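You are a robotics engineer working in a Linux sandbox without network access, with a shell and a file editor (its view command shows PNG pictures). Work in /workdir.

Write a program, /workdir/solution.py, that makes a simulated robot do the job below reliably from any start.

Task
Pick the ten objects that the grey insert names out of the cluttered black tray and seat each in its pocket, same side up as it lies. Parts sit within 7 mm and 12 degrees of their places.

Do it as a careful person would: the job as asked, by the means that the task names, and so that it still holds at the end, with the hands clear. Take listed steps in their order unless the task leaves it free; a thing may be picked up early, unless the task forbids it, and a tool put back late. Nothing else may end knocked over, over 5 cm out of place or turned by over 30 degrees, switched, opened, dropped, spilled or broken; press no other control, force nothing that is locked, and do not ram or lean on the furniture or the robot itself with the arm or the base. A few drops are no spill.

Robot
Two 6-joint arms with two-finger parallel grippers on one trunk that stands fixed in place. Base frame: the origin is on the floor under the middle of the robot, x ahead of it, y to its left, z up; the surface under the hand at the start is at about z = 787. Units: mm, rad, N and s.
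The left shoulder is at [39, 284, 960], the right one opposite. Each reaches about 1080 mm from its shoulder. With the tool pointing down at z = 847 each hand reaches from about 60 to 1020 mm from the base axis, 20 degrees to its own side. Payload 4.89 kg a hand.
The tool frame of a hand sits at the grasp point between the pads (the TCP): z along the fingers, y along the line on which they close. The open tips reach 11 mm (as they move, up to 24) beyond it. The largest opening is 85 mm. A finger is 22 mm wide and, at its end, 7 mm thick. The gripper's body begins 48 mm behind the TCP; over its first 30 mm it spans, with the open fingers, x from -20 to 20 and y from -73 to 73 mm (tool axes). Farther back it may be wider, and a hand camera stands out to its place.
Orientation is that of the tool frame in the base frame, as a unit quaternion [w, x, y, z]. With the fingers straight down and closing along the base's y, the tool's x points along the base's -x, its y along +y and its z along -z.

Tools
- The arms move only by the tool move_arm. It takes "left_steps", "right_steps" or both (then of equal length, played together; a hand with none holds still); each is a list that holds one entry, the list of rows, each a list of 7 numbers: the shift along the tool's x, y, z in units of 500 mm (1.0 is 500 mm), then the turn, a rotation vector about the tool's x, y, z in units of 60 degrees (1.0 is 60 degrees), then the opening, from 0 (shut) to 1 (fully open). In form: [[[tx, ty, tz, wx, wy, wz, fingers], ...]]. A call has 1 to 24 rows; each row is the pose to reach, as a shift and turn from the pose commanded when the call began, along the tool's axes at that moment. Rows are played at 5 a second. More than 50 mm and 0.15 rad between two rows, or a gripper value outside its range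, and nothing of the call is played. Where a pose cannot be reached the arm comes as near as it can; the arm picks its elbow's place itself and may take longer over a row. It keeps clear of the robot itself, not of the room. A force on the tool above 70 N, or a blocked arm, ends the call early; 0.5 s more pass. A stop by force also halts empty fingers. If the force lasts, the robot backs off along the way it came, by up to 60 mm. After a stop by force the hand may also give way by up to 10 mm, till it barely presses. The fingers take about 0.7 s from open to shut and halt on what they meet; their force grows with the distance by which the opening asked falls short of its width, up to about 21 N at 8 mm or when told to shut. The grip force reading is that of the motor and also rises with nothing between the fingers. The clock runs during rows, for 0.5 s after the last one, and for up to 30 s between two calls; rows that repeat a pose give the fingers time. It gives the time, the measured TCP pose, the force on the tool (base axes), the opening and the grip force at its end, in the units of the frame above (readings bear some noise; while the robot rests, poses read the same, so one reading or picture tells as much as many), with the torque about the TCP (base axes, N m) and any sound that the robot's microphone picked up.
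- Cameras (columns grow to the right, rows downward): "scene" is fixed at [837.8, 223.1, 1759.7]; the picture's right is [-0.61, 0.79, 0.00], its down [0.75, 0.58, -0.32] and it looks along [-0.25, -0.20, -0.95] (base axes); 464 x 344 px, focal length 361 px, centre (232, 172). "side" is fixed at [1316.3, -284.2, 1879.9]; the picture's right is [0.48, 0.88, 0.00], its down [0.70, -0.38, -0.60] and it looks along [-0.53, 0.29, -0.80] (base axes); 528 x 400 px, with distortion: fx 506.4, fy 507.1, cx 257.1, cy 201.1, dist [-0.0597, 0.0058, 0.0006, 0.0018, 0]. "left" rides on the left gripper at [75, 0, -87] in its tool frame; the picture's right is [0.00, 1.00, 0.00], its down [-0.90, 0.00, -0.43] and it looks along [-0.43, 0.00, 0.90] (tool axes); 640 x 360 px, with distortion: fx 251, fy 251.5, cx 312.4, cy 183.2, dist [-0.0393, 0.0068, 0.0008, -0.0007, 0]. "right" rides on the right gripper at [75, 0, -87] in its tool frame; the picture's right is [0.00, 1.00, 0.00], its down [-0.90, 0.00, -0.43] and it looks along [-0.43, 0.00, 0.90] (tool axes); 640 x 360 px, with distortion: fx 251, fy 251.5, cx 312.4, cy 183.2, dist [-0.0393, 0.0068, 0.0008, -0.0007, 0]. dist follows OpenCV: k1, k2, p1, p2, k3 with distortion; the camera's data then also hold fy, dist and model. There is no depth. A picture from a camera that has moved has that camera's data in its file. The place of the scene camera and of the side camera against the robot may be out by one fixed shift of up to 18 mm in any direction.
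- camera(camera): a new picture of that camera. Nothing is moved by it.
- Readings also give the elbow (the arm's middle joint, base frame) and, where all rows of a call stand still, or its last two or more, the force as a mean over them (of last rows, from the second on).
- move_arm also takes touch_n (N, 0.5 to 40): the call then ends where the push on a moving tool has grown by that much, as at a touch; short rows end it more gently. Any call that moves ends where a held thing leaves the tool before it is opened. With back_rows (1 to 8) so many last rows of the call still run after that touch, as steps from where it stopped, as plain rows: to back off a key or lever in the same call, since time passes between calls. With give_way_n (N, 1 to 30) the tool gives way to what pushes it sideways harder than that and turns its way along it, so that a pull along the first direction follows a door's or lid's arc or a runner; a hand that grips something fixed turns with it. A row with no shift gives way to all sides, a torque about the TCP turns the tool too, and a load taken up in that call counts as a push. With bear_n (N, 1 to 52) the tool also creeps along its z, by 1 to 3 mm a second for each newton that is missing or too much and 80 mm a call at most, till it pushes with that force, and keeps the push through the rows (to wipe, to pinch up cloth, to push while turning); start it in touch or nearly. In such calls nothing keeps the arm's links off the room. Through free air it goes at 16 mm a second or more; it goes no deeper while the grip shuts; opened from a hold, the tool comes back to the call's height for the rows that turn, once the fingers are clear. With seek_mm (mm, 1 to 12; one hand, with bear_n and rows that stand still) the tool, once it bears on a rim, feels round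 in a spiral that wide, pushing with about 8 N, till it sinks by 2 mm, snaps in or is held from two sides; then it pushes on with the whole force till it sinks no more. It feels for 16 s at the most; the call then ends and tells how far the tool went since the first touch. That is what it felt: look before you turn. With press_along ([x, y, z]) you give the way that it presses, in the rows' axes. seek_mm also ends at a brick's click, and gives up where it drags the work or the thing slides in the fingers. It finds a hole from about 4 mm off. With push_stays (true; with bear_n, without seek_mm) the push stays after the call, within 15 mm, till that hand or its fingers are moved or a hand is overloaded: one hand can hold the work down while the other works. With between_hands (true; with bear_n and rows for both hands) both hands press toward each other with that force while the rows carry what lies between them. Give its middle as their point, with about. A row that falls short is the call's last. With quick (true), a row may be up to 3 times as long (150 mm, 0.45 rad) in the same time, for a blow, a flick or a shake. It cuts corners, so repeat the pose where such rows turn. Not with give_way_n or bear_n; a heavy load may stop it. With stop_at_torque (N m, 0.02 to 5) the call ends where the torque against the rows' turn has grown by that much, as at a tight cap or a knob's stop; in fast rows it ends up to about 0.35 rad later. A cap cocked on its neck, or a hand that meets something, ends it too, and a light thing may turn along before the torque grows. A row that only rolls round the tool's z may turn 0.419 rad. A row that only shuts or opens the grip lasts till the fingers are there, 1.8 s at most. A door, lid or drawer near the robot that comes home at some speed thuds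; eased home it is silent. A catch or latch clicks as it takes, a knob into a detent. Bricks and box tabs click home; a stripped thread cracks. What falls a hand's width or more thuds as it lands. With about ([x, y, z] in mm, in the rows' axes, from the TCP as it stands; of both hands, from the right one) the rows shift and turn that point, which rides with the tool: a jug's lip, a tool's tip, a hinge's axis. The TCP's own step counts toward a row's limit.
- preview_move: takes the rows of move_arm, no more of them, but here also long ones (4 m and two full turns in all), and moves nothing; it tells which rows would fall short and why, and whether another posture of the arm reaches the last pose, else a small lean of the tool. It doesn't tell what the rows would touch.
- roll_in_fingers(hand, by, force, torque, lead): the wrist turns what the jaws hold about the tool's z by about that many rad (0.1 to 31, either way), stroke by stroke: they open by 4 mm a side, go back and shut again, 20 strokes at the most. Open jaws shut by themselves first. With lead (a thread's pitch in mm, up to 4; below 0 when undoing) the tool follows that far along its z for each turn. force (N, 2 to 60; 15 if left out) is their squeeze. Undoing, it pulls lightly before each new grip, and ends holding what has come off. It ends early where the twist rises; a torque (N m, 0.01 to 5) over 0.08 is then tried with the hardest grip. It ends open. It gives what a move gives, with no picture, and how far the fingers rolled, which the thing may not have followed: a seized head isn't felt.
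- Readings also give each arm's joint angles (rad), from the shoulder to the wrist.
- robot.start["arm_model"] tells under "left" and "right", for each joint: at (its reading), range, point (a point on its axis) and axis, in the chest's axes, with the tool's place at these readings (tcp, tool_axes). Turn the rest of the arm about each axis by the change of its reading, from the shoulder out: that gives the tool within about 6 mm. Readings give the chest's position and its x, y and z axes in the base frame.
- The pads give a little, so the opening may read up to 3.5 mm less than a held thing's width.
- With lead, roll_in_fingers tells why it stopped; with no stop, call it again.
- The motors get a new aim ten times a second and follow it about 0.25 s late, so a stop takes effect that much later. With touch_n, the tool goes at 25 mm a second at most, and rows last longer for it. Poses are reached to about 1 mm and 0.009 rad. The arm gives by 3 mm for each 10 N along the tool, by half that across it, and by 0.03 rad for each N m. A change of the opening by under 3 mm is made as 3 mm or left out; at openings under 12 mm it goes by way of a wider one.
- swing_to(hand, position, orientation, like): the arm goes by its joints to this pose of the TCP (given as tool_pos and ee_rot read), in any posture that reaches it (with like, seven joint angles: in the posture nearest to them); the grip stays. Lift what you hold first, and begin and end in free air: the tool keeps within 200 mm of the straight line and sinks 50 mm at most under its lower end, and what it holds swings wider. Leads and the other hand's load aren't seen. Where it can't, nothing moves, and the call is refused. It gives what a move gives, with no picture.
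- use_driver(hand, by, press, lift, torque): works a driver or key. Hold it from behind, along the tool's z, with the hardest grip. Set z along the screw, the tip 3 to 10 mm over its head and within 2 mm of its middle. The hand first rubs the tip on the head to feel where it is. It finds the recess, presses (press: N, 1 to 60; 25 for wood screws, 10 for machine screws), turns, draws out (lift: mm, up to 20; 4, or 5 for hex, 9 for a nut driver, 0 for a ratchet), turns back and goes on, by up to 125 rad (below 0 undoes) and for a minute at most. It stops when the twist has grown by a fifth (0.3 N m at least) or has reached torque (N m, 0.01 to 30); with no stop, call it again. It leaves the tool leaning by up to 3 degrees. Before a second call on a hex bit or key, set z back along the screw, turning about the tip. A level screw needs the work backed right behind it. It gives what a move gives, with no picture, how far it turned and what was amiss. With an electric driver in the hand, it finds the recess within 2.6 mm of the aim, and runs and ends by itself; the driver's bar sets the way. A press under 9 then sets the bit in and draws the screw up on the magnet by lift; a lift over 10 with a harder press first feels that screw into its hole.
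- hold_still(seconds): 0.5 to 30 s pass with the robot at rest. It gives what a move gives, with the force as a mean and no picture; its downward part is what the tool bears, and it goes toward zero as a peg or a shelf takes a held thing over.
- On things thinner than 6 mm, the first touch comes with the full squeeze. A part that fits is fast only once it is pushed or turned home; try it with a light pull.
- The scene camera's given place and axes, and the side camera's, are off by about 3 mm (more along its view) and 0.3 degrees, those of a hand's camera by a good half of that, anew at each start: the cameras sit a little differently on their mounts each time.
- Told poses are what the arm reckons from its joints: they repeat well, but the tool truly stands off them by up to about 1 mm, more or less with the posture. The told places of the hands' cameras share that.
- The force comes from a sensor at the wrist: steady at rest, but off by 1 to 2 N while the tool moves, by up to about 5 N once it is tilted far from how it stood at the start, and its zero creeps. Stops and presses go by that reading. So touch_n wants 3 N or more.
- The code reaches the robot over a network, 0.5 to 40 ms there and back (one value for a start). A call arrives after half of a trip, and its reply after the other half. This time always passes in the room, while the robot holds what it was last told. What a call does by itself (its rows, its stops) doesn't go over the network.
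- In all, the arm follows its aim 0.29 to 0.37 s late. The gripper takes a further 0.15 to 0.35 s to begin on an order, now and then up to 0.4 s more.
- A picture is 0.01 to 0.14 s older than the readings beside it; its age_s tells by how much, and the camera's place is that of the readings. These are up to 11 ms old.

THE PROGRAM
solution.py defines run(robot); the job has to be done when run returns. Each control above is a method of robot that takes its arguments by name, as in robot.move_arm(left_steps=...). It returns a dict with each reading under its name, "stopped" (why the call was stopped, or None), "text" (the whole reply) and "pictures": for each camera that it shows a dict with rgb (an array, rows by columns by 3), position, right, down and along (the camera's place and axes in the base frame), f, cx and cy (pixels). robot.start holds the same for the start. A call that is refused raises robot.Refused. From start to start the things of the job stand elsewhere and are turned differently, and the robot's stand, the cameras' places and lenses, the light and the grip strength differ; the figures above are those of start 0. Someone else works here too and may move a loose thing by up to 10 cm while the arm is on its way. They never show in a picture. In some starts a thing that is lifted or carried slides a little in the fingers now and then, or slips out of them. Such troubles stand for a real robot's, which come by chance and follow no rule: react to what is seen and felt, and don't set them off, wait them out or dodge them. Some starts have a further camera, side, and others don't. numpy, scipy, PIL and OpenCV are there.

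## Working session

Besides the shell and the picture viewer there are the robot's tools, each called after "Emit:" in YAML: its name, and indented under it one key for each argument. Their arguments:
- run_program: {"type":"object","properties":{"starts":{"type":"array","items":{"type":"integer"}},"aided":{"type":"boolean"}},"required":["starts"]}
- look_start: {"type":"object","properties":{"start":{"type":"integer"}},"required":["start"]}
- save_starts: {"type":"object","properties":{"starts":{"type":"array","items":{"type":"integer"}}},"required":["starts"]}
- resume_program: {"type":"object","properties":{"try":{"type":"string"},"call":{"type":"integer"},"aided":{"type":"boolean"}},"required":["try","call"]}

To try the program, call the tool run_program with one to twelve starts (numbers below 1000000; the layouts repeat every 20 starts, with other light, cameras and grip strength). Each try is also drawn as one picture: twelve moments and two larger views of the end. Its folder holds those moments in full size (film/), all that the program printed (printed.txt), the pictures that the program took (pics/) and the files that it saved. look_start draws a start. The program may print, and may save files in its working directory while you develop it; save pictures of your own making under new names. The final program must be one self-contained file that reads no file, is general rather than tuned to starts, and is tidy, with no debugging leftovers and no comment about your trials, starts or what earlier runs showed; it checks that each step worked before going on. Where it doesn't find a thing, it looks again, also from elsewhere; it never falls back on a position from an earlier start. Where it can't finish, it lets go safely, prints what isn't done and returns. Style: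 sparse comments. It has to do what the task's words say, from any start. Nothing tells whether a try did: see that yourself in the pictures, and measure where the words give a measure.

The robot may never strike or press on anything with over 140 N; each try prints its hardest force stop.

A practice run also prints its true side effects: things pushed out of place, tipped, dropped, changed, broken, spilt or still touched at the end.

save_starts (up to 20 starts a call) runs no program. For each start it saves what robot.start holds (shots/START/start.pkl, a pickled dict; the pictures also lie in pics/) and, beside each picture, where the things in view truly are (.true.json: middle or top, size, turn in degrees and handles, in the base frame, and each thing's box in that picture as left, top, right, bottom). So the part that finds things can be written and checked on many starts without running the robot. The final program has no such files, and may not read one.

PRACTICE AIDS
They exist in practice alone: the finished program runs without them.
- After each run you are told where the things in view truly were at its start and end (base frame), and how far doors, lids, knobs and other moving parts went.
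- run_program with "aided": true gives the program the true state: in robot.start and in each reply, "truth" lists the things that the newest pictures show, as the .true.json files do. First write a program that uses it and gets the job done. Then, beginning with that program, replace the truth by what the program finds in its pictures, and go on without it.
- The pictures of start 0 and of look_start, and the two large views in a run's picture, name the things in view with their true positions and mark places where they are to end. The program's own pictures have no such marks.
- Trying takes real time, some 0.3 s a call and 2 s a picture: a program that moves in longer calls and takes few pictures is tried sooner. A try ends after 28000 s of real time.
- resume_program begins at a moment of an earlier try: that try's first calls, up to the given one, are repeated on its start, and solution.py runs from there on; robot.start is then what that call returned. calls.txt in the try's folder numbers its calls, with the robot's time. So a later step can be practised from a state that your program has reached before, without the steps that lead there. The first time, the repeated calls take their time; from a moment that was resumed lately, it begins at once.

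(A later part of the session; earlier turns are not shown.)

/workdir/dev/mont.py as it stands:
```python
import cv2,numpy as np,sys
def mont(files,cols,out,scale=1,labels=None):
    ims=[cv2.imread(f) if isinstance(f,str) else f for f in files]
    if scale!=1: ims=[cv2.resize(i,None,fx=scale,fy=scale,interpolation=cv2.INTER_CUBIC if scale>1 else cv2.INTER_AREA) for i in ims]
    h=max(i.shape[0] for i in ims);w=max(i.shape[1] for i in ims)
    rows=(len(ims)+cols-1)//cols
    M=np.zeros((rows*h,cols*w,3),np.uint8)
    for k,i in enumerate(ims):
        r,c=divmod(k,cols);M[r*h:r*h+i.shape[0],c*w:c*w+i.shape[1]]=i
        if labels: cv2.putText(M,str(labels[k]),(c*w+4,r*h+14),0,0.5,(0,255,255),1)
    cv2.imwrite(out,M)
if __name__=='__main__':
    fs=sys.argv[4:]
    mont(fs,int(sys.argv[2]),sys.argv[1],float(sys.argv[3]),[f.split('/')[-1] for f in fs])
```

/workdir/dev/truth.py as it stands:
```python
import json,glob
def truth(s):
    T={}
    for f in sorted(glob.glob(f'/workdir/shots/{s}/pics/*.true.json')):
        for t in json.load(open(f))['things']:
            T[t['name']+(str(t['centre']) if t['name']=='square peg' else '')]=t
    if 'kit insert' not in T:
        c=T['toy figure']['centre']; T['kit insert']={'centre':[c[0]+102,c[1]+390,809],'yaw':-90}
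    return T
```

Emit:
run_program:
  starts: [1000,1001,1002,1003,1004,1005,1006,1007,1008,1009,1010,1011]

```text
start 1000: the program ran to its end; ended at 368 s after 174 calls; force stops 0; side effects: none; picture: runs/022_start1000/film.png
truly, at the start (base frame, mm): toy figure middle [688.0, -70.0, 824.0], turned -93.0 degrees; printed step block middle [667.0, -150.0, 840.0], turned -94.0 degrees; wall hook pack middle [790.0, -156.0, 821.0], turned -119.0 degrees; pipe connector middle [787.0, -225.0, 828.0], turned -90.0 degrees; self-inking stamp middle [661.0, -201.0, 821.0], turned 89.0 degrees; round tape measure middle [738.0, -114.0, 815.0], turned -90.0 degrees; hex prism middle [667.0, 81.0, 820.0], turned 0.0 degrees; spool middle [667.0, 18.0, 821.0], turned -90.0 degrees; cross block middle [626.0, 50.0, 818.0], turned -90.0 degrees; printed statuette middle [853.0, 89.0, 846.0], turned -90.0 degrees; stamp grip middle [675.0, -202.0, 820.0], slid to -0.0 (shut 0.0, open 11.0); kit insert middle [790.0, 320.0, 809.0], turned -90.0 degrees; square peg middle [530.0, 452.0, 822.0], turned -78.0 degrees; picking tray middle [819.0, -64.0, 831.0], turned -90.0 degrees; dish brush middle [801.0, -3.0, 841.0], turned -71.0 degrees; magnet pack middle [773.0, -1.0, 809.0], turned -70.0 degrees
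truly, at the end (base frame, mm): toy figure middle [677.0, 248.0, 827.0], turned -90.0 degrees; printed step block middle [659.0, 360.0, 843.0], turned -90.0 degrees; wall hook pack middle [826.0, 408.0, 824.0], turned -90.0 degrees; pipe connector middle [677.0, 430.0, 831.0], turned -90.0 degrees; self-inking stamp middle [821.0, 222.0, 824.0], turned 90.0 degrees; round tape measure middle [795.0, 312.0, 818.0], turned -91.0 degrees; hex prism middle [871.0, 312.0, 823.0], turned -30.0 degrees; spool middle [940.0, 412.0, 824.0], turned -90.0 degrees; cross block middle [942.0, 329.0, 821.0], turned -90.0 degrees; printed statuette middle [938.0, 221.0, 849.0], turned -89.0 degrees; square peg middle [380.0, 460.0, 822.0], turned -90.0 degrees; square peg middle [455.0, 456.0, 822.0], turned -84.0 degrees; square peg middle [530.0, 452.0, 822.0], turned -78.0 degrees; trial card middle [450.0, 750.0, 788.0], turned -93.0 degrees; trial card middle [550.0, 750.0, 788.0], turned -86.0 degrees; felt sample tile middle [662.0, 609.0, 791.0], turned -84.0 degrees
truly, parts that move: stamp grip slides from 0 (shut) to 11 (open) mm: -0 at the start, -0 to -0 on the way, -0 at the end
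step block: stopped in row 17 (left hand): the held thing left the tool; the commanded pose is now the measured one
connector: the fingers did not get round it
All ten parts are seated.

start 1001: the program ran to its end; ended at 404 s after 187 calls; force stops 0; side effects: none; picture: runs/022_start1001/film.png
truly, at the start (base frame, mm): toy figure middle [738.0, -120.0, 824.0], turned -93.0 degrees; printed step block middle [717.0, -200.0, 840.0], turned -94.0 degrees; wall hook pack middle [840.0, -206.0, 821.0], turned -119.0 degrees; pipe connector middle [837.0, -275.0, 828.0], turned -90.0 degrees; self-inking stamp middle [711.0, -251.0, 821.0], turned 89.0 degrees; round tape measure middle [788.0, -164.0, 815.0], turned -90.0 degrees; hex prism middle [717.0, 31.0, 820.0], turned 0.0 degrees; spool middle [717.0, -32.0, 821.0], turned -90.0 degrees; cross block middle [676.0, 0.0, 818.0], turned -90.0 degrees; printed statuette middle [903.0, 39.0, 846.0], turned -90.0 degrees; square peg middle [580.0, 402.0, 822.0], turned -78.0 degrees; square peg middle [505.0, 406.0, 822.0], turned -84.0 degrees; square peg middle [430.0, 410.0, 822.0], turned -90.0 degrees; stamp grip middle [725.0, -252.0, 820.0], slid to -0.0 (shut 0.0, open 11.0); kit insert middle [840.0, 270.0, 809.0], turned -90.0 degrees; dish brush middle [851.0, -53.0, 841.0], turned -71.0 degrees
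truly, at the end (base frame, mm): toy figure middle [729.0, 198.0, 827.0], turned -90.0 degrees; printed step block middle [709.0, 310.0, 843.0], turned -89.0 degrees; wall hook pack middle [876.0, 358.0, 824.0], turned -90.0 degrees; pipe connector middle [728.0, 379.0, 831.0], turned -90.0 degrees; self-inking stamp middle [870.0, 171.0, 824.0], turned 90.0 degrees; round tape measure middle [845.0, 262.0, 818.0], turned -90.0 degrees; hex prism middle [919.0, 262.0, 823.0], turned 30.0 degrees; spool middle [990.0, 362.0, 824.0], turned -90.0 degrees; cross block middle [990.0, 280.0, 821.0], turned -90.0 degrees; printed statuette middle [990.0, 172.0, 849.0], turned -91.0 degrees; square peg middle [430.0, 410.0, 822.0], turned -90.0 degrees; square peg middle [505.0, 406.0, 822.0], turned -84.0 degrees; square peg middle [580.0, 402.0, 822.0], turned -78.0 degrees; trial card middle [500.0, 700.0, 788.0], turned -93.0 degrees; trial card middle [600.0, 700.0, 788.0], turned -86.0 degrees
truly, parts that move: stamp grip slides from 0 (shut) to 11 (open) mm: -0 at the start, -0 to -0 on the way, -0 at the end
hex: the fingers did not get round it
All ten parts are seated.

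start 1002: the program ran to its end; ended at 743 s after 355 calls; force stops 0; side effects: none; picture: runs/022_start1002/film.png
truly, at the start (base frame, mm): toy figure middle [788.0, -120.0, 824.0], turned -93.0 degrees; printed step block middle [767.0, -200.0, 840.0], turned -94.0 degrees; wall hook pack middle [890.0, -206.0, 821.0], turned -119.0 degrees; pipe connector middle [887.0, -275.0, 828.0], turned -90.0 degrees; self-inking stamp middle [761.0, -251.0, 821.0], turned 89.0 degrees; round tape measure middle [838.0, -164.0, 815.0], turned -90.0 degrees; hex prism middle [767.0, 31.0, 820.0], turned 0.0 degrees; spool middle [767.0, -32.0, 821.0], turned -90.0 degrees; cross block middle [726.0, 0.0, 818.0], turned -90.0 degrees; printed statuette middle [953.0, 39.0, 846.0], turned -90.0 degrees; square peg middle [630.0, 402.0, 822.0], turned -78.0 degrees; square peg middle [555.0, 406.0, 822.0], turned -84.0 degrees; square peg middle [480.0, 410.0, 822.0], turned -90.0 degrees; kit insert middle [890.0, 270.0, 809.0], turned -90.0 degrees; stamp grip middle [775.0, -252.0, 820.0], slid to -0.0 (shut 0.0, open 11.0); dish brush middle [901.0, -53.0, 841.0], turned -71.0 degrees
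truly, at the end (base frame, mm): toy figure middle [778.0, 198.0, 827.0], turned -90.0 degrees; printed step block middle [759.0, 310.0, 843.0], turned -90.0 degrees; wall hook pack middle [926.0, 359.0, 824.0], turned -90.0 degrees; pipe connector middle [778.0, 380.0, 831.0], turned -90.0 degrees; self-inking stamp middle [920.0, 171.0, 824.0], turned -90.0 degrees; round tape measure middle [895.0, 263.0, 818.0], turned -91.0 degrees; hex prism middle [971.0, 261.0, 823.0], turned -30.0 degrees; spool middle [1040.0, 362.0, 824.0], turned -90.0 degrees; cross block middle [726.0, 0.0, 818.0], turned -90.0 degrees; printed statuette middle [1039.0, 171.0, 849.0], turned -90.0 degrees; square peg middle [480.0, 410.0, 822.0], turned -90.0 degrees; square peg middle [555.0, 406.0, 822.0], turned -84.0 degrees; trial card middle [550.0, 700.0, 788.0], turned -93.0 degrees; square peg middle [630.0, 402.0, 822.0], turned -78.0 degrees; trial card middle [650.0, 700.0, 788.0], turned -86.0 degrees
truly, parts that move: stamp grip slides from 0 (shut) to 11 (open) mm: -0 at the start, -0 to -0 on the way, -0 at the end
cross: it is not where it seemed to be
cross: it is not where it seemed to be
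cross: it is not where it seemed to be
cross: it is not where it seemed to be
cross: it is not where it seemed to be
cross: it is not where it seemed to be
cross: it is not where it seemed to be
cross: it is not where it seemed to be
cross: it is not where it seemed to be
stamp: stopped in row 7 (right hand): the held thing left the tool; the commanded pose is now the measured one
cross: it is not where it seemed to be
cross: it is not where it seemed to be
cross: it is not where it seemed to be
cross: it is not where it seemed to be
cross: it is not where it seemed to be
cross: it is not where it seemed to be
cross: it is not where it seemed to be
cross: it is not where it seemed to be
cross: it is not where it seemed to be
cross: it is not where it seemed to be
cross: it is not where it seemed to be
cross: it is not where it seemed to be
cross: it is not where it seemed to be
cross: it is not where it seemed to be
cross: it is not where it seemed to be
cross: it is not where it seemed to be
Not seated: cross

start 1003: the program ran to its end; ended at 346 s after 152 calls; force stops 0; side effects: none; picture: runs/022_start1003/film.png
truly, at the start (base frame, mm): toy figure middle [588.0, -219.0, 824.0], turned -93.0 degrees; printed step block middle [567.0, -300.0, 840.0], turned -94.0 degrees; wall hook pack middle [690.0, -306.0, 821.0], turned -119.0 degrees; pipe connector middle [687.0, -375.0, 828.0], turned -90.0 degrees; self-inking stamp middle [561.0, -351.0, 821.0], turned 89.0 degrees; round tape measure middle [638.0, -264.0, 815.0], turned -90.0 degrees; hex prism middle [567.0, -69.0, 820.0], turned 0.0 degrees; spool middle [567.0, -132.0, 821.0], turned -90.0 degrees; cross block middle [526.0, -100.0, 818.0], turned -90.0 degrees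; printed statuette middle [753.0, -61.0, 846.0], turned -90.0 degrees; stamp grip middle [576.0, -351.0, 820.0], slid to -0.0 (shut 0.0, open 11.0); kit insert middle [690.0, 170.0, 809.0], turned -90.0 degrees; picking tray middle [720.0, -214.0, 831.0], turned -90.0 degrees; dish brush middle [701.0, -153.0, 841.0], turned -71.0 degrees; square peg middle [430.0, 302.0, 822.0], turned -78.0 degrees; felt pad box middle [753.0, -181.0, 817.0], turned -71.0 degrees
truly, at the end (base frame, mm): toy figure middle [579.0, 98.0, 827.0], turned -90.0 degrees; printed step block middle [560.0, 210.0, 843.0], turned -90.0 degrees; wall hook pack middle [726.0, 258.0, 824.0], turned -90.0 degrees; pipe connector middle [579.0, 282.0, 831.0], turned -90.0 degrees; self-inking stamp middle [720.0, 71.0, 824.0], turned 90.0 degrees; round tape measure middle [695.0, 163.0, 818.0], turned -91.0 degrees; hex prism middle [770.0, 161.0, 823.0], turned 30.0 degrees; spool middle [840.0, 262.0, 824.0], turned -91.0 degrees; cross block middle [841.0, 180.0, 821.0], turned -90.0 degrees; printed statuette middle [839.0, 72.0, 849.0], turned -90.0 degrees; trial card middle [450.0, 600.0, 788.0], turned -86.0 degrees; trial card middle [350.0, 600.0, 788.0], turned -93.0 degrees; aluminium sample tile middle [566.0, 537.0, 791.0], turned -89.0 degrees; felt sample tile middle [562.0, 459.0, 791.0], turned -84.0 degrees; acrylic sample tile middle [570.0, 615.0, 791.0], turned -94.0 degrees; square peg middle [355.0, 306.0, 822.0], turned -84.0 degrees
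truly, parts that move: stamp grip slides from 0 (shut) to 11 (open) mm: -0 at the start, -0 to -0 on the way, -0 at the end
All ten parts are seated.

start 1004: the program ran to its end; ended at 619 s after 277 calls; force stops 0; side effects: none; picture: runs/022_start1004/film.png
truly, at the start (base frame, mm): toy figure middle [738.0, -220.0, 824.0], turned -93.0 degrees; printed step block middle [717.0, -300.0, 840.0], turned -94.0 degrees; wall hook pack middle [840.0, -306.0, 821.0], turned -119.0 degrees; pipe connector middle [837.0, -375.0, 828.0], turned -90.0 degrees; self-inking stamp middle [711.0, -351.0, 821.0], turned 89.0 degrees; round tape measure middle [788.0, -264.0, 815.0], turned -90.0 degrees; hex prism middle [717.0, -69.0, 820.0], turned 0.0 degrees; spool middle [717.0, -132.0, 821.0], turned -90.0 degrees; cross block middle [676.0, -100.0, 818.0], turned -90.0 degrees; printed statuette middle [903.0, -61.0, 846.0], turned -90.0 degrees; stamp grip middle [725.0, -352.0, 820.0], slid to -0.0 (shut 0.0, open 11.0); square peg middle [580.0, 302.0, 822.0], turned -78.0 degrees; square peg middle [505.0, 306.0, 822.0], turned -84.0 degrees; square peg middle [430.0, 310.0, 822.0], turned -90.0 degrees; kit insert middle [840.0, 170.0, 809.0], turned -90.0 degrees; felt sample tile middle [712.0, 459.0, 791.0], turned -84.0 degrees
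truly, at the end (base frame, mm): toy figure middle [728.0, 98.0, 827.0], turned -89.0 degrees; printed step block middle [710.0, 210.0, 843.0], turned -90.0 degrees; wall hook pack middle [875.0, 258.0, 824.0], turned -90.0 degrees; pipe connector middle [729.0, 281.0, 831.0], turned -91.0 degrees; self-inking stamp middle [870.0, 72.0, 824.0], turned 90.0 degrees; round tape measure middle [844.0, 160.0, 818.0], turned -22.0 degrees; hex prism middle [920.0, 162.0, 823.0], turned -30.0 degrees; spool middle [990.0, 261.0, 824.0], turned -90.0 degrees; cross block middle [990.0, 180.0, 821.0], turned -89.0 degrees; printed statuette middle [989.0, 72.0, 849.0], turned -90.0 degrees; trial card middle [500.0, 600.0, 788.0], turned -93.0 degrees; square peg middle [430.0, 310.0, 822.0], turned -90.0 degrees; trial card middle [600.0, 600.0, 788.0], turned -86.0 degrees; square peg middle [505.0, 306.0, 822.0], turned -84.0 degrees; square peg middle [580.0, 302.0, 822.0], turned -78.0 degrees
truly, parts that move: stamp grip slides from 0 (shut) to 11 (open) mm: -0 at the start, -0 to -0 on the way, -0 at the end
cross: stopped in row 9 (left hand): the held thing left the tool; the commanded pose is now the measured one
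hex: stopped in row 11 (left hand): the held thing left the tool; the commanded pose is now the measured one
figure: stopped in row 3 (right hand): the held thing left the tool; the commanded pose is now the measured one
tape: stopped in row 17 (right hand): the held thing left the tool; the commanded pose is now the measured one
All ten parts are seated.

start 1005: the program ran to its end; ended at 343 s after 163 calls; force stops 0; side effects: none; picture: runs/022_start1005/film.png
truly, at the start (base frame, mm): toy figure middle [795.0, -23.0, 824.0], turned -92.0 degrees; printed step block middle [774.0, -104.0, 840.0], turned -93.0 degrees; wall hook pack middle [898.0, -109.0, 821.0], turned -118.0 degrees; pipe connector middle [895.0, -177.0, 828.0], turned -90.0 degrees; self-inking stamp middle [769.0, -155.0, 821.0], turned 90.0 degrees; round tape measure middle [845.0, -67.0, 815.0], turned -89.0 degrees; hex prism middle [771.0, 127.0, 820.0], turned 1.0 degrees; spool middle [772.0, 64.0, 821.0], turned -89.0 degrees; cross block middle [731.0, 96.0, 818.0], turned -89.0 degrees; printed statuette middle [957.0, 137.0, 846.0], turned -89.0 degrees; square peg middle [630.0, 502.0, 822.0], turned -78.0 degrees; square peg middle [555.0, 506.0, 822.0], turned -84.0 degrees; square peg middle [480.0, 510.0, 822.0], turned -90.0 degrees; kit insert middle [890.0, 370.0, 809.0], turned -90.0 degrees; stamp grip middle [783.0, -155.0, 820.0], slid to -0.0 (shut 0.0, open 11.0)
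truly, at the end (base frame, mm): toy figure middle [778.0, 300.0, 827.0], turned -90.0 degrees; printed step block middle [760.0, 410.0, 843.0], turned -90.0 degrees; wall hook pack middle [927.0, 457.0, 824.0], turned -91.0 degrees; pipe connector middle [778.0, 482.0, 831.0], turned -91.0 degrees; self-inking stamp middle [920.0, 272.0, 824.0], turned 90.0 degrees; round tape measure middle [895.0, 364.0, 818.0], turned -90.0 degrees; hex prism middle [970.0, 361.0, 823.0], turned 30.0 degrees; spool middle [1040.0, 461.0, 824.0], turned -89.0 degrees; cross block middle [1040.0, 380.0, 821.0], turned -90.0 degrees; printed statuette middle [1041.0, 272.0, 849.0], turned -90.0 degrees; square peg middle [480.0, 510.0, 822.0], turned -90.0 degrees; square peg middle [555.0, 506.0, 822.0], turned -84.0 degrees; square peg middle [630.0, 502.0, 822.0], turned -78.0 degrees; trial card middle [550.0, 800.0, 788.0], turned -93.0 degrees
truly, parts that move: stamp grip slides from 0 (shut) to 11 (open) mm: -0 at the start, -0 to -0 on the way, -0 at the end
All ten parts are seated.

start 1006: the program ran to its end; ended at 381 s after 176 calls; force stops 0; side effects: none; picture: runs/022_start1006/film.png
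truly, at the start (base frame, mm): toy figure middle [749.0, -120.0, 824.0], turned -93.0 degrees; printed step block middle [728.0, -201.0, 840.0], turned -94.0 degrees; wall hook pack middle [851.0, -207.0, 821.0], turned -119.0 degrees; pipe connector middle [847.0, -275.0, 828.0], turned -90.0 degrees; self-inking stamp middle [722.0, -252.0, 821.0], turned 89.0 degrees; round tape measure middle [799.0, -165.0, 815.0], turned -90.0 degrees; hex prism middle [728.0, 30.0, 820.0], turned 0.0 degrees; spool middle [728.0, -33.0, 821.0], turned -90.0 degrees; cross block middle [687.0, -1.0, 818.0], turned -90.0 degrees; printed statuette middle [914.0, 38.0, 846.0], turned -90.0 degrees; stamp grip middle [736.0, -252.0, 820.0], slid to -0.0 (shut 0.0, open 11.0); square peg middle [580.0, 402.0, 822.0], turned -78.0 degrees; square peg middle [505.0, 406.0, 822.0], turned -84.0 degrees; square peg middle [430.0, 410.0, 822.0], turned -90.0 degrees; kit insert middle [840.0, 270.0, 809.0], turned -90.0 degrees
truly, at the end (base frame, mm): toy figure middle [729.0, 197.0, 827.0], turned -90.0 degrees; printed step block middle [710.0, 309.0, 843.0], turned -90.0 degrees; wall hook pack middle [876.0, 359.0, 824.0], turned -90.0 degrees; pipe connector middle [727.0, 379.0, 831.0], turned -90.0 degrees; self-inking stamp middle [870.0, 172.0, 824.0], turned 90.0 degrees; round tape measure middle [844.0, 261.0, 818.0], turned -90.0 degrees; hex prism middle [920.0, 261.0, 823.0], turned 29.0 degrees; spool middle [990.0, 362.0, 824.0], turned -91.0 degrees; cross block middle [991.0, 280.0, 821.0], turned -91.0 degrees; printed statuette middle [990.0, 171.0, 849.0], turned -90.0 degrees; square peg middle [430.0, 410.0, 822.0], turned -90.0 degrees; square peg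 middle [505.0, 406.0, 822.0], turned -84.0 degrees; square peg middle [580.0, 402.0, 822.0], turned -78.0 degrees; trial card middle [500.0, 700.0, 788.0], turned -93.0 degrees; trial card middle [600.0, 700.0, 788.0], turned -86.0 degrees
truly, parts that move: stamp grip slides from 0 (shut) to 11 (open) mm: -0 at the start, -0 to -0 on the way, -0 at the end
All ten parts are seated.

start 1007: the program ran to its end; ended at 392 s after 178 calls; force stops 0; side effects: none; picture: runs/022_start1007/film.png
truly, at the start (base frame, mm): toy figure middle [688.0, -220.0, 824.0], turned -93.0 degrees; printed step block middle [667.0, -300.0, 840.0], turned -94.0 degrees; wall hook pack middle [790.0, -306.0, 821.0], turned -119.0 degrees; pipe connector middle [787.0, -375.0, 828.0], turned -90.0 degrees; self-inking stamp middle [661.0, -351.0, 821.0], turned 89.0 degrees; round tape measure middle [738.0, -264.0, 815.0], turned -90.0 degrees; hex prism middle [667.0, -69.0, 820.0], turned 0.0 degrees; spool middle [667.0, -132.0, 821.0], turned -90.0 degrees; cross block middle [626.0, -100.0, 818.0], turned -90.0 degrees; printed statuette middle [853.0, -61.0, 846.0], turned -90.0 degrees; stamp grip middle [675.0, -352.0, 820.0], slid to -0.0 (shut 0.0, open 11.0); square peg middle [530.0, 302.0, 822.0], turned -78.0 degrees; square peg middle [455.0, 306.0, 822.0], turned -84.0 degrees; square peg middle [380.0, 310.0, 822.0], turned -90.0 degrees; kit insert middle [790.0, 170.0, 809.0], turned -90.0 degrees; picking tray middle [819.0, -214.0, 831.0], turned -90.0 degrees
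truly, at the end (base frame, mm): toy figure middle [678.0, 98.0, 827.0], turned -90.0 degrees; printed step block middle [660.0, 210.0, 843.0], turned -90.0 degrees; wall hook pack middle [826.0, 258.0, 824.0], turned -90.0 degrees; pipe connector middle [678.0, 282.0, 831.0], turned -90.0 degrees; self-inking stamp middle [820.0, 73.0, 824.0], turned 90.0 degrees; round tape measure middle [794.0, 162.0, 818.0], turned -93.0 degrees; hex prism middle [870.0, 161.0, 823.0], turned -30.0 degrees; spool middle [940.0, 261.0, 824.0], turned -90.0 degrees; cross block middle [940.0, 180.0, 821.0], turned -90.0 degrees; printed statuette middle [939.0, 72.0, 849.0], turned -90.0 degrees; trial card middle [450.0, 600.0, 788.0], turned -93.0 degrees; trial card middle [550.0, 600.0, 788.0], turned -86.0 degrees; square peg middle [380.0, 310.0, 822.0], turned -90.0 degrees; square peg middle [455.0, 306.0, 822.0], turned -84.0 degrees; square peg middle [530.0, 302.0, 822.0], turned -78.0 degrees; aluminium sample tile middle [666.0, 537.0, 791.0], turned -89.0 degrees
truly, parts that move: stamp grip slides from 0 (shut) to 11 (open) mm: -0 at the start, -0 to -0 on the way, -0 at the end
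All ten parts are seated.

start 1008: the program ran to its end; ended at 348 s after 163 calls; force stops 0; side effects: none; picture: runs/022_start1008/film.png
truly, at the start (base frame, mm): toy figure middle [738.0, -20.0, 824.0], turned -93.0 degrees; printed step block middle [717.0, -100.0, 840.0], turned -94.0 degrees; wall hook pack middle [840.0, -106.0, 821.0], turned -119.0 degrees; pipe connector middle [837.0, -175.0, 828.0], turned -90.0 degrees; self-inking stamp middle [711.0, -151.0, 821.0], turned 89.0 degrees; round tape measure middle [788.0, -64.0, 815.0], turned -90.0 degrees; hex prism middle [717.0, 131.0, 820.0], turned 0.0 degrees; spool middle [717.0, 68.0, 821.0], turned -90.0 degrees; cross block middle [676.0, 100.0, 818.0], turned -90.0 degrees; printed statuette middle [903.0, 139.0, 846.0], turned -90.0 degrees; square peg middle [580.0, 502.0, 822.0], turned -78.0 degrees; square peg middle [505.0, 506.0, 822.0], turned -84.0 degrees; kit insert middle [840.0, 370.0, 809.0], turned -90.0 degrees; square peg middle [430.0, 510.0, 822.0], turned -90.0 degrees; dish brush middle [851.0, 47.0, 841.0], turned -71.0 degrees; magnet pack middle [823.0, 49.0, 809.0], turned -70.0 degrees
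truly, at the end (base frame, mm): toy figure middle [729.0, 298.0, 827.0], turned -90.0 degrees; printed step block middle [710.0, 410.0, 843.0], turned -90.0 degrees; wall hook pack middle [876.0, 458.0, 824.0], turned -90.0 degrees; pipe connector middle [727.0, 481.0, 831.0], turned -90.0 degrees; self-inking stamp middle [869.0, 272.0, 824.0], turned 90.0 degrees; round tape measure middle [845.0, 362.0, 818.0], turned -91.0 degrees; hex prism middle [920.0, 361.0, 823.0], turned 31.0 degrees; spool middle [991.0, 462.0, 824.0], turned -89.0 degrees; cross block middle [991.0, 380.0, 821.0], turned -90.0 degrees; printed statuette middle [990.0, 272.0, 849.0], turned -90.0 degrees; square peg middle [430.0, 510.0, 822.0], turned -90.0 degrees; square peg middle [505.0, 506.0, 822.0], turned -84.0 degrees; square peg middle [580.0, 502.0, 822.0], turned -78.0 degrees; trial card middle [500.0, 800.0, 788.0], turned -93.0 degrees
truly, parts that move: stamp grip slides from 0 (shut) to 11 (open) mm: -0 at the start, -0 to -0 on the way, -0 at the end
All ten parts are seated.

start 1009: the program ran to its end; ended at 651 s after 276 calls; force stops 0; side effects: none; picture: runs/022_start1009/film.png
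truly, at the start (base frame, mm): toy figure middle [688.0, -120.0, 824.0], turned -93.0 degrees; printed step block middle [667.0, -200.0, 840.0], turned -94.0 degrees; wall hook pack middle [790.0, -206.0, 821.0], turned -119.0 degrees; pipe connector middle [787.0, -275.0, 828.0], turned -90.0 degrees; self-inking stamp middle [661.0, -251.0, 821.0], turned 89.0 degrees; round tape measure middle [738.0, -164.0, 815.0], turned -90.0 degrees; hex prism middle [667.0, 31.0, 820.0], turned 0.0 degrees; spool middle [667.0, -32.0, 821.0], turned -90.0 degrees; cross block middle [626.0, 0.0, 818.0], turned -90.0 degrees; printed statuette middle [853.0, 39.0, 846.0], turned -90.0 degrees; stamp grip middle [675.0, -252.0, 820.0], slid to -0.0 (shut 0.0, open 11.0); square peg middle [530.0, 402.0, 822.0], turned -78.0 degrees; kit insert middle [790.0, 270.0, 809.0], turned -90.0 degrees; square peg middle [455.0, 406.0, 822.0], turned -84.0 degrees; picking tray middle [819.0, -114.0, 831.0], turned -90.0 degrees; square peg middle [380.0, 410.0, 822.0], turned -90.0 degrees
truly, at the end (base frame, mm): toy figure middle [678.0, 198.0, 827.0], turned -90.0 degrees; printed step block middle [659.0, 310.0, 843.0], turned -89.0 degrees; wall hook pack middle [827.0, 357.0, 824.0], turned -90.0 degrees; pipe connector middle [679.0, 378.0, 831.0], turned -90.0 degrees; self-inking stamp middle [820.0, 171.0, 824.0], turned 90.0 degrees; round tape measure middle [793.0, 260.0, 818.0], turned -91.0 degrees; hex prism middle [870.0, 261.0, 823.0], turned -30.0 degrees; spool middle [939.0, 363.0, 824.0], turned -167.0 degrees; cross block middle [940.0, 279.0, 821.0], turned -90.0 degrees; printed statuette middle [940.0, 172.0, 849.0], turned -90.0 degrees; square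 peg middle [380.0, 410.0, 822.0], turned -90.0 degrees; square peg middle [455.0, 406.0, 822.0], turned -84.0 degrees; square peg middle [530.0, 402.0, 822.0], turned -78.0 degrees; trial card middle [550.0, 700.0, 788.0], turned -86.0 degrees; felt sample tile middle [662.0, 559.0, 791.0], turned -84.0 degrees; aluminium sample tile middle [666.0, 637.0, 791.0], turned -89.0 degrees
truly, parts that move: stamp grip slides from 0 (shut) to 11 (open) mm: -0 at the start, -0 to -0 on the way, -0 at the end
spool: stopped in row 12 (left hand): the held thing left the tool; the commanded pose is now the measured one
statuette: stopped in row 7 (left hand): the held thing left the tool; the commanded pose is now the measured one
step block: stopped in row 5 (left hand): the held thing left the tool; the commanded pose is now the measured one
figure: stopped in row 6 (left hand): the held thing left the tool; the commanded pose is now the measured one
tape: stopped in row 6 (left hand): the held thing left the tool; the commanded pose is now the measured one
tape: it is not where it seemed to be
tape: it is not where it seemed to be
tape: the fingers did not get round it
All ten parts are seated.

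start 1010: the program ran to its end; ended at 370 s after 166 calls; force stops 0; side effects: none; picture: runs/022_start1010/film.png
truly, at the start (base frame, mm): toy figure middle [638.0, -220.0, 824.0], turned -93.0 degrees; printed step block middle [617.0, -300.0, 840.0], turned -94.0 degrees; wall hook pack middle [740.0, -306.0, 821.0], turned -119.0 degrees; pipe connector middle [737.0, -375.0, 828.0], turned -90.0 degrees; self-inking stamp middle [611.0, -351.0, 821.0], turned 89.0 degrees; round tape measure middle [688.0, -264.0, 815.0], turned -90.0 degrees; hex prism middle [617.0, -69.0, 820.0], turned 0.0 degrees; spool middle [617.0, -132.0, 821.0], turned -90.0 degrees; cross block middle [576.0, -100.0, 818.0], turned -90.0 degrees; printed statuette middle [803.0, -61.0, 846.0], turned -90.0 degrees; stamp grip middle [625.0, -352.0, 820.0], slid to -0.0 (shut 0.0, open 11.0); square peg middle [480.0, 302.0, 822.0], turned -78.0 degrees; kit insert middle [740.0, 170.0, 809.0], turned -90.0 degrees; picking tray middle [769.0, -214.0, 831.0], turned -90.0 degrees; dish brush middle [751.0, -153.0, 841.0], turned -71.0 degrees; magnet pack middle [723.0, -151.0, 809.0], turned -70.0 degrees
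truly, at the end (base frame, mm): toy figure middle [629.0, 98.0, 827.0], turned -90.0 degrees; printed step block middle [610.0, 210.0, 843.0], turned -90.0 degrees; wall hook pack middle [776.0, 257.0, 824.0], turned -90.0 degrees; pipe connector middle [627.0, 279.0, 831.0], turned -90.0 degrees; self-inking stamp middle [770.0, 72.0, 824.0], turned 90.0 degrees; round tape measure middle [745.0, 162.0, 818.0], turned -90.0 degrees; hex prism middle [821.0, 161.0, 823.0], turned 30.0 degrees; spool middle [890.0, 261.0, 824.0], turned -90.0 degrees; cross block middle [890.0, 179.0, 821.0], turned -90.0 degrees; printed statuette middle [889.0, 71.0, 849.0], turned -90.0 degrees; trial card middle [400.0, 600.0, 788.0], turned -93.0 degrees; trial card middle [500.0, 600.0, 788.0], turned -86.0 degrees; square peg middle [405.0, 306.0, 822.0], turned -84.0 degrees; square peg middle [330.0, 310.0, 822.0], turned -90.0 degrees; square peg middle [480.0, 302.0, 822.0], turned -78.0 degrees; aluminium sample tile middle [616.0, 537.0, 791.0], turned -89.0 degrees
truly, parts that move: stamp grip slides from 0 (shut) to 11 (open) mm: -0 at the start, -0 to -0 on the way, -0 at the end
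All ten parts are seated.

start 1011: the program ran to its end; ended at 387 s after 178 calls; force stops 0; side effects: none; picture: runs/022_start1011/film.png
truly, at the start (base frame, mm): toy figure middle [738.0, -70.0, 824.0], turned -93.0 degrees; printed step block middle [717.0, -150.0, 840.0], turned -94.0 degrees; wall hook pack middle [840.0, -156.0, 821.0], turned -119.0 degrees; pipe connector middle [837.0, -225.0, 828.0], turned -90.0 degrees; self-inking stamp middle [711.0, -201.0, 821.0], turned 89.0 degrees; round tape measure middle [788.0, -114.0, 815.0], turned -90.0 degrees; hex prism middle [717.0, 81.0, 820.0], turned 0.0 degrees; spool middle [717.0, 18.0, 821.0], turned -90.0 degrees; cross block middle [676.0, 50.0, 818.0], turned -90.0 degrees; printed statuette middle [903.0, 89.0, 846.0], turned -90.0 degrees; stamp grip middle [725.0, -202.0, 820.0], slid to -0.0 (shut 0.0, open 11.0); square peg middle [505.0, 456.0, 822.0], turned -84.0 degrees; square peg middle [580.0, 452.0, 822.0], turned -78.0 degrees; square peg middle [430.0, 460.0, 822.0], turned -90.0 degrees; magnet pack middle [823.0, -1.0, 809.0], turned -70.0 degrees; dish brush middle [851.0, -3.0, 841.0], turned -71.0 degrees
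truly, at the end (base frame, mm): toy figure middle [728.0, 248.0, 827.0], turned -90.0 degrees; printed step block middle [709.0, 360.0, 843.0], turned -90.0 degrees; wall hook pack middle [877.0, 409.0, 824.0], turned -90.0 degrees; pipe connector middle [728.0, 431.0, 831.0], turned -91.0 degrees; self-inking stamp middle [870.0, 222.0, 824.0], turned 90.0 degrees; round tape measure middle [844.0, 312.0, 818.0], turned -91.0 degrees; hex prism middle [921.0, 311.0, 823.0], turned 30.0 degrees; spool middle [990.0, 412.0, 824.0], turned -90.0 degrees; cross block middle [990.0, 329.0, 821.0], turned -90.0 degrees; printed statuette middle [990.0, 222.0, 849.0], turned -90.0 degrees; square peg middle [430.0, 460.0, 822.0], turned -90.0 degrees; square peg middle [505.0, 456.0, 822.0], turned -84.0 degrees; square peg middle [580.0, 452.0, 822.0], turned -78.0 degrees; trial card middle [600.0, 750.0, 788.0], turned -86.0 degrees
truly, parts that move: stamp grip slides from 0 (shut) to 11 (open) mm: -0 at the start, -0 to -0 on the way, -0 at the end
All ten parts are seated.
```

```bash
cd /workdir; ls runs/022_start1002 runs/022_start1002/pics | head -60; head -60 runs/022_start1002/calls.txt | cut -c1-200
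```

```text
runs/022_start1002:
calls.txt
film
film.png
pics
printed.txt
solution.py

runs/022_start1002/pics:
000_left.json
000_left.png
000_right.json
000_right.png
000_scene.json
000_scene.png
000_side.json
000_side.png
004_left.json
004_left.png
008_right.json
008_right.png
010_right.json
010_right.png
012_right.json
012_right.png
016_left.json
016_left.png
019_left.json
019_left.png
021_left.json
021_left.png
024_left.json
024_left.png
031_left.json
031_left.png
036_left.json
036_left.png
039_left.json
039_left.png
041_left.json
041_left.png
043_left.json
043_left.png
046_left.json
046_left.png
048_left.json
048_left.png
050_left.json
050_left.png
053_left.json
053_left.png
055_left.json
055_left.png
057_left.json
057_left.png
060_left.json
060_left.png
062_left.json
062_left.png
064_left.json
1 3.8 s move_arm
2 5.8 s move_arm
3 5.9 s camera
4 9.2 s move_arm
5 12.8 s move_arm
6 12.9 s camera
7 15.6 s move_arm
8 15.6 s camera
9 17.2 s move_arm
10 17.3 s camera
11 20.9 s move_arm
12 24.4 s move_arm
13 24.4 s camera
14 27.1 s move_arm
15 27.2 s camera
16 28.8 s move_arm
17 28.8 s camera
18 39.4 s move_arm
19 39.4 s camera
20 44.1 s move_arm
21 45.7 s move_arm
22 47.6 s move_arm
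23 51.7 s move_arm
24 51.7 s camera
25 55.1 s move_arm
26 56.7 s move_arm
27 58.8 s move_arm
28 58.8 s camera
29 62.1 s move_arm
30 62.2 s camera
31 64.7 s move_arm
32 64.7 s camera
33 66.8 s move_arm
34 66.8 s camera
35 73.3 s move_arm
36 73.3 s camera
37 75.8 s move_arm
38 75.9 s camera
39 77.9 s move_arm
40 77.9 s camera
41 84.9 s move_arm
42 84.9 s camera
43 87.4 s move_arm
44 87.4 s camera
45 89.5 s move_arm
46 89.5 s camera
47 96.1 s move_arm
48 96.2 s camera
49 98.7 s move_arm
50 98.7 s camera
51 100.7 s move_arm
52 100.7 s camera
53 107.1 s move_arm
54 107.1 s camera
55 109.6 s move_arm
56 109.6 s camera
57 111.7 s move_arm
58 111.7 s camera
59 118.5 s move_arm
60 118.5 s camera
```

View /workdir/runs/022_start1002/film.png

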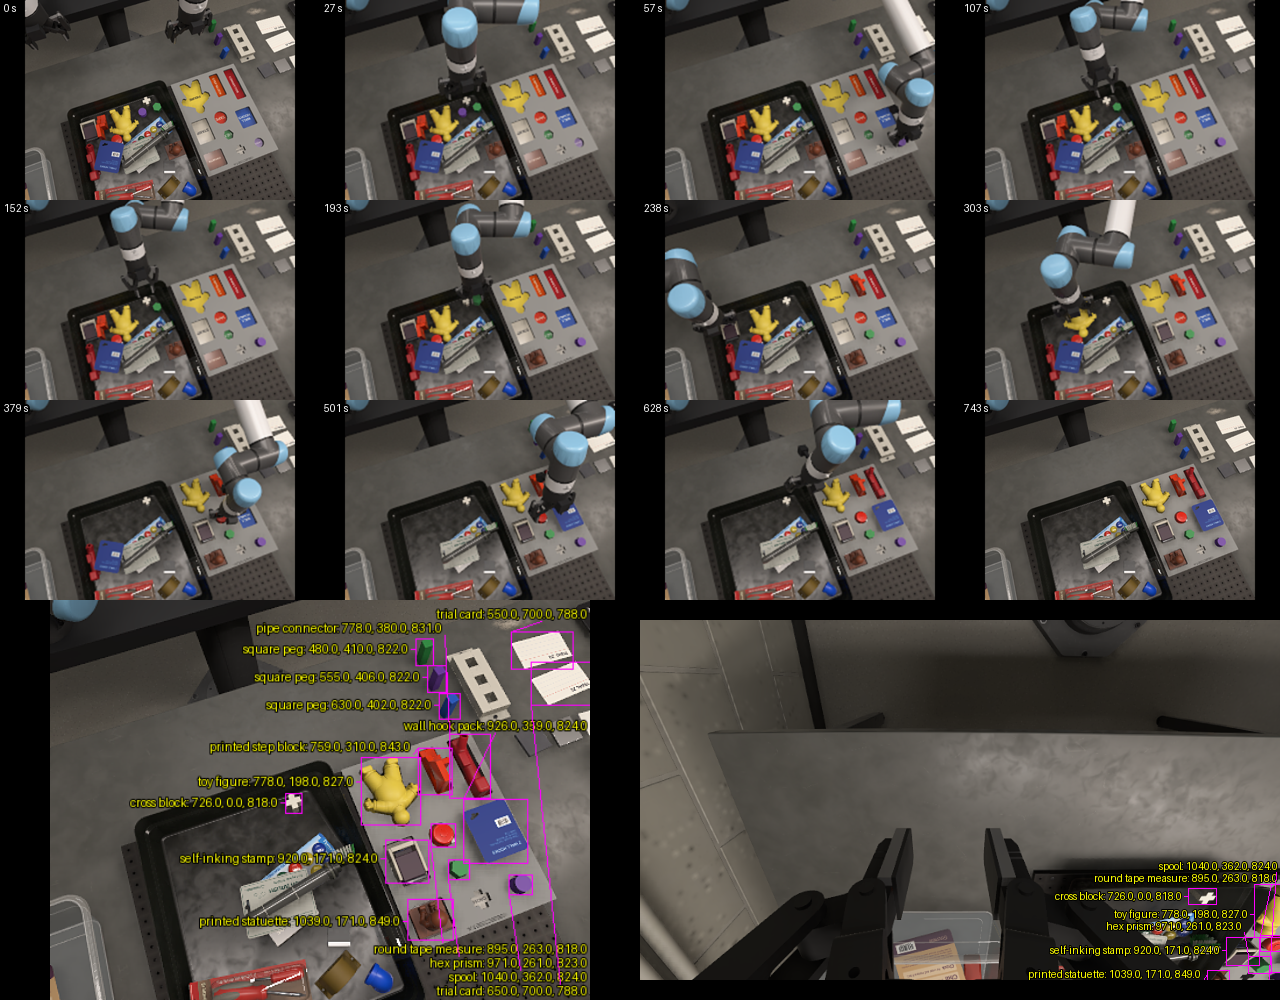

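```bash
cd /workdir; ls runs/022_start1002/pics | grep png | tr '\n' ' '; python - <<'EOF'
from PIL import Image
import glob
fs=['036_left','039_left','041_left','043_left']
ims=[Image.open(f'/workdir/runs/022_start1002/pics/{f}.png').convert('RGB') for f in fs]
W=Image.new('RGB',(1280,720))
for i,m in enumerate(ims): W.paste(m,((i%2)*640,(i//2)*360))
W.save('/tmp/m1.png')
EOF
cat runs/022_start1002/pics/036_left.json; cat dev/lib.py
```

```text
000_left.png 000_right.png 000_scene.png 000_side.png 004_left.png 008_right.png 010_right.png 012_right.png 016_left.png 019_left.png 021_left.png 024_left.png 031_left.png 036_left.png 039_left.png 041_left.png 043_left.png 046_left.png 048_left.png 050_left.png 053_left.png 055_left.png 057_left.png 060_left.png 062_left.png 064_left.png 067_left.png 069_left.png 071_left.png 074_left.png 076_left.png 078_left.png 081_left.png 083_left.png 085_left.png 088_left.png 090_left.png 092_left.png 095_left.png 097_left.png 099_left.png 102_left.png 108_left.png 113_left.png 115_left.png 121_left.png 126_left.png 128_left.png 134_left.png 139_left.png 141_left.png 145_right.png 153_right.png 155_right.png 157_right.png 159_right.png 163_left.png 168_left.png 173_left.png 175_left.png 181_left.png 185_left.png 188_left.png 191_right.png 198_right.png 202_right.png 206_left.png 212_left.png 217_left.png 219_left.png 226_left.png 233_left.png 241_left.png 243_left.png 246_right.png 252_right.png 256_right.png 260_left.png 265_left.png 269_left.png 271_left.png 274_left.png 276_left.png 278_left.png 280_left.png 282_left.png 284_left.png 286_left.png 288_left.png 291_left.png 293_left.png 295_left.png 297_left.png 299_left.png 301_left.png 303_left.png 305_left.png 308_left.png 310_left.png 312_left.png 314_left.png 316_left.png 318_left.png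 320_left.png 322_left.png 325_left.png 327_left.png 329_left.png 331_left.png 333_left.png 335_left.png 337_left.png 340_left.png 342_left.png 344_left.png 346_left.png 348_left.png 350_left.png 352_left.png 354_left.png 357_left.png 359_left.png 361_left.png 363_left.png 365_left.png 367_left.png 369_left.png 371_left.png 373_left.png 376_left.png 378_left.png 380_left.png 382_left.png 384_left.png 386_left.png 388_left.png 390_left.png 392_left.png 394_left.png 397_left.png 399_left.png {"position": [906.4, 362.3, 985.5], "right": [0.0067, 1.0, 0.0], "down": [0.6519, -0.0044, 0.7583], "along": [0.7583, -0.0051, -0.6519], "f": 251.0, "cx": 312.4, "cy": 183.2, "fy": 251.5, "dist": [-0.0393, 0.0068, 0.0008, -0.0007, 0], "model": "radial", "age_s": 0.081}import pickle,glob,time,sys,os
for _f in sorted(glob.glob('/workdir/src/[a-f]_*.py')): exec(compile(open(_f).read(),_f,'exec'))
from mont import mont
from truth import truth
np.set_printoptions(suppress=True,linewidth=200,precision=2)
N={'spool':'spool','cross':'cross block','hex':'hex prism','tape':'round tape measure','statuette':'printed statuette','step block':'printed step block','figure':'toy figure','connector':'pipe connector','stamp':'self-inking stamp','hook pack':'wall hook pack'}
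def tpose(n,t):
    F=pose([*t['centre'][:2],t['foot_top_z'][0]],turn(Z,t['yaw']+(90 if n!='stamp' else -90)))
    if n=='stamp': F=F@pose([1.5,0,1])
    if n=='hook pack': F=F@pose(-CARD*[1,1,0])
    return F
def handview(pic,pos,width,mount=CAMERA_MOUNT):
    tool=pose(pos,View.told_pose(pic)[:3,:3]@CAMERA_MOUNT[:3,:3].T)
    v=View(pic,tool@mount); v.tool=tool
    v.block([apply(tool,s) for s in finger_solids(round(width))],4); return v
def snaps(run,pat,mounts={}):
    out=[]
    for f in sorted(glob.glob(f'/workdir/runs/{run}/snap_{pat}.pkl')):
        r=pickle.load(open(f,'rb'));(h,p),=r['pictures'].items()
        if 'last' in r: pos,w=r['last'][h+'_tool_pos'],r['last'][h+'_gripper_width']
        else: pos,w=(View.told_pose(p)@inverse(CAMERA_MOUNT))[:3,3],85
        v=handview(p,pos,w,mounts.get(h,CAMERA_MOUNT));v.h=h;v.name=f.split('snap_')[1][:-4];v.r=r;out.append(v)
    return out
def overlay(v,items,k=2,crop=None,gam=.8):
    im=cv2.resize((255*(v.rgb[:,:,::-1]/255)**gam).astype(np.uint8),None,fx=k,fy=k,interpolation=cv2.INTER_CUBIC)
    cs=cv2.findContours(cv2.resize(v.blocked,None,fx=k,fy=k,interpolation=0),1,1)[0]; cv2.polylines(im,cs,True,(90,90,0))
    for m,F in items:
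        e,o,r=m.contour(v,F)
        for u,rr in zip(v.project(apply(F,e.point)),r):
            if abs(u).max()<2000: cv2.circle(im,tuple((((u+.5)*k-.5)*16).astype(int).tolist()),12,(255,255,0) if rr else (255,0,255),-1,cv2.LINE_AA,4)
    if crop:
        m,F=items[0]; c=np.clip(v.project(apply(F,m.middle)).astype(int),crop,np.array(v.size[::-1])-crop)
        im=im[(c[1]-crop)*k:(c[1]+crop)*k,(c[0]-crop)*k:(c[0]+crop)*k]
    return im
def diff(A,B): return np.r_[A[:3,3]-B[:3,3],np.degrees(rotvec(A@inverse(B)))].round(1)
def rsnaps(run,names=None):
    out=[]
    for f in sorted(glob.glob(f'/workdir/runs/{run}/snap_*.pkl')):
        n=int(f.split('snap_')[1][:-4])
        if names is not None and n not in names: continue
        r=pickle.load(open(f,'rb'));(h,p),=r['pictures'].items()
        v=handview(p,r['last'][h+'_tool_pos'],min(r['last'][h+'_gripper_width'],85),r['mount']);v.h=h;v.n=n;v.r=r;v.T={t['name']:t for t in r.get('truth',[])};out.append(v)
    return out
def grid(ims,cols,f='a'):
    ims=list(ims); h=max(i.shape[0] for i in ims); w=max(i.shape[1] for i in ims)
    ims=[cv2.copyMakeBorder(i,0,h-i.shape[0],0,w-i.shape[1],0) for i in ims]
    while len(ims)%cols: ims.append(ims[0]*0)
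    cv2.imwrite(f'/workdir/view/{f}.png',np.vstack([np.hstack(ims[i:i+cols]) for i in range(0,len(ims),cols)]))
class _R: start={}
def mkjob(st):
    j=Job(_R); sc=j.scene; sc.insert,sc.tray,sc.parts=st['insert'],st['tray'],dict(st['parts']); return j
```

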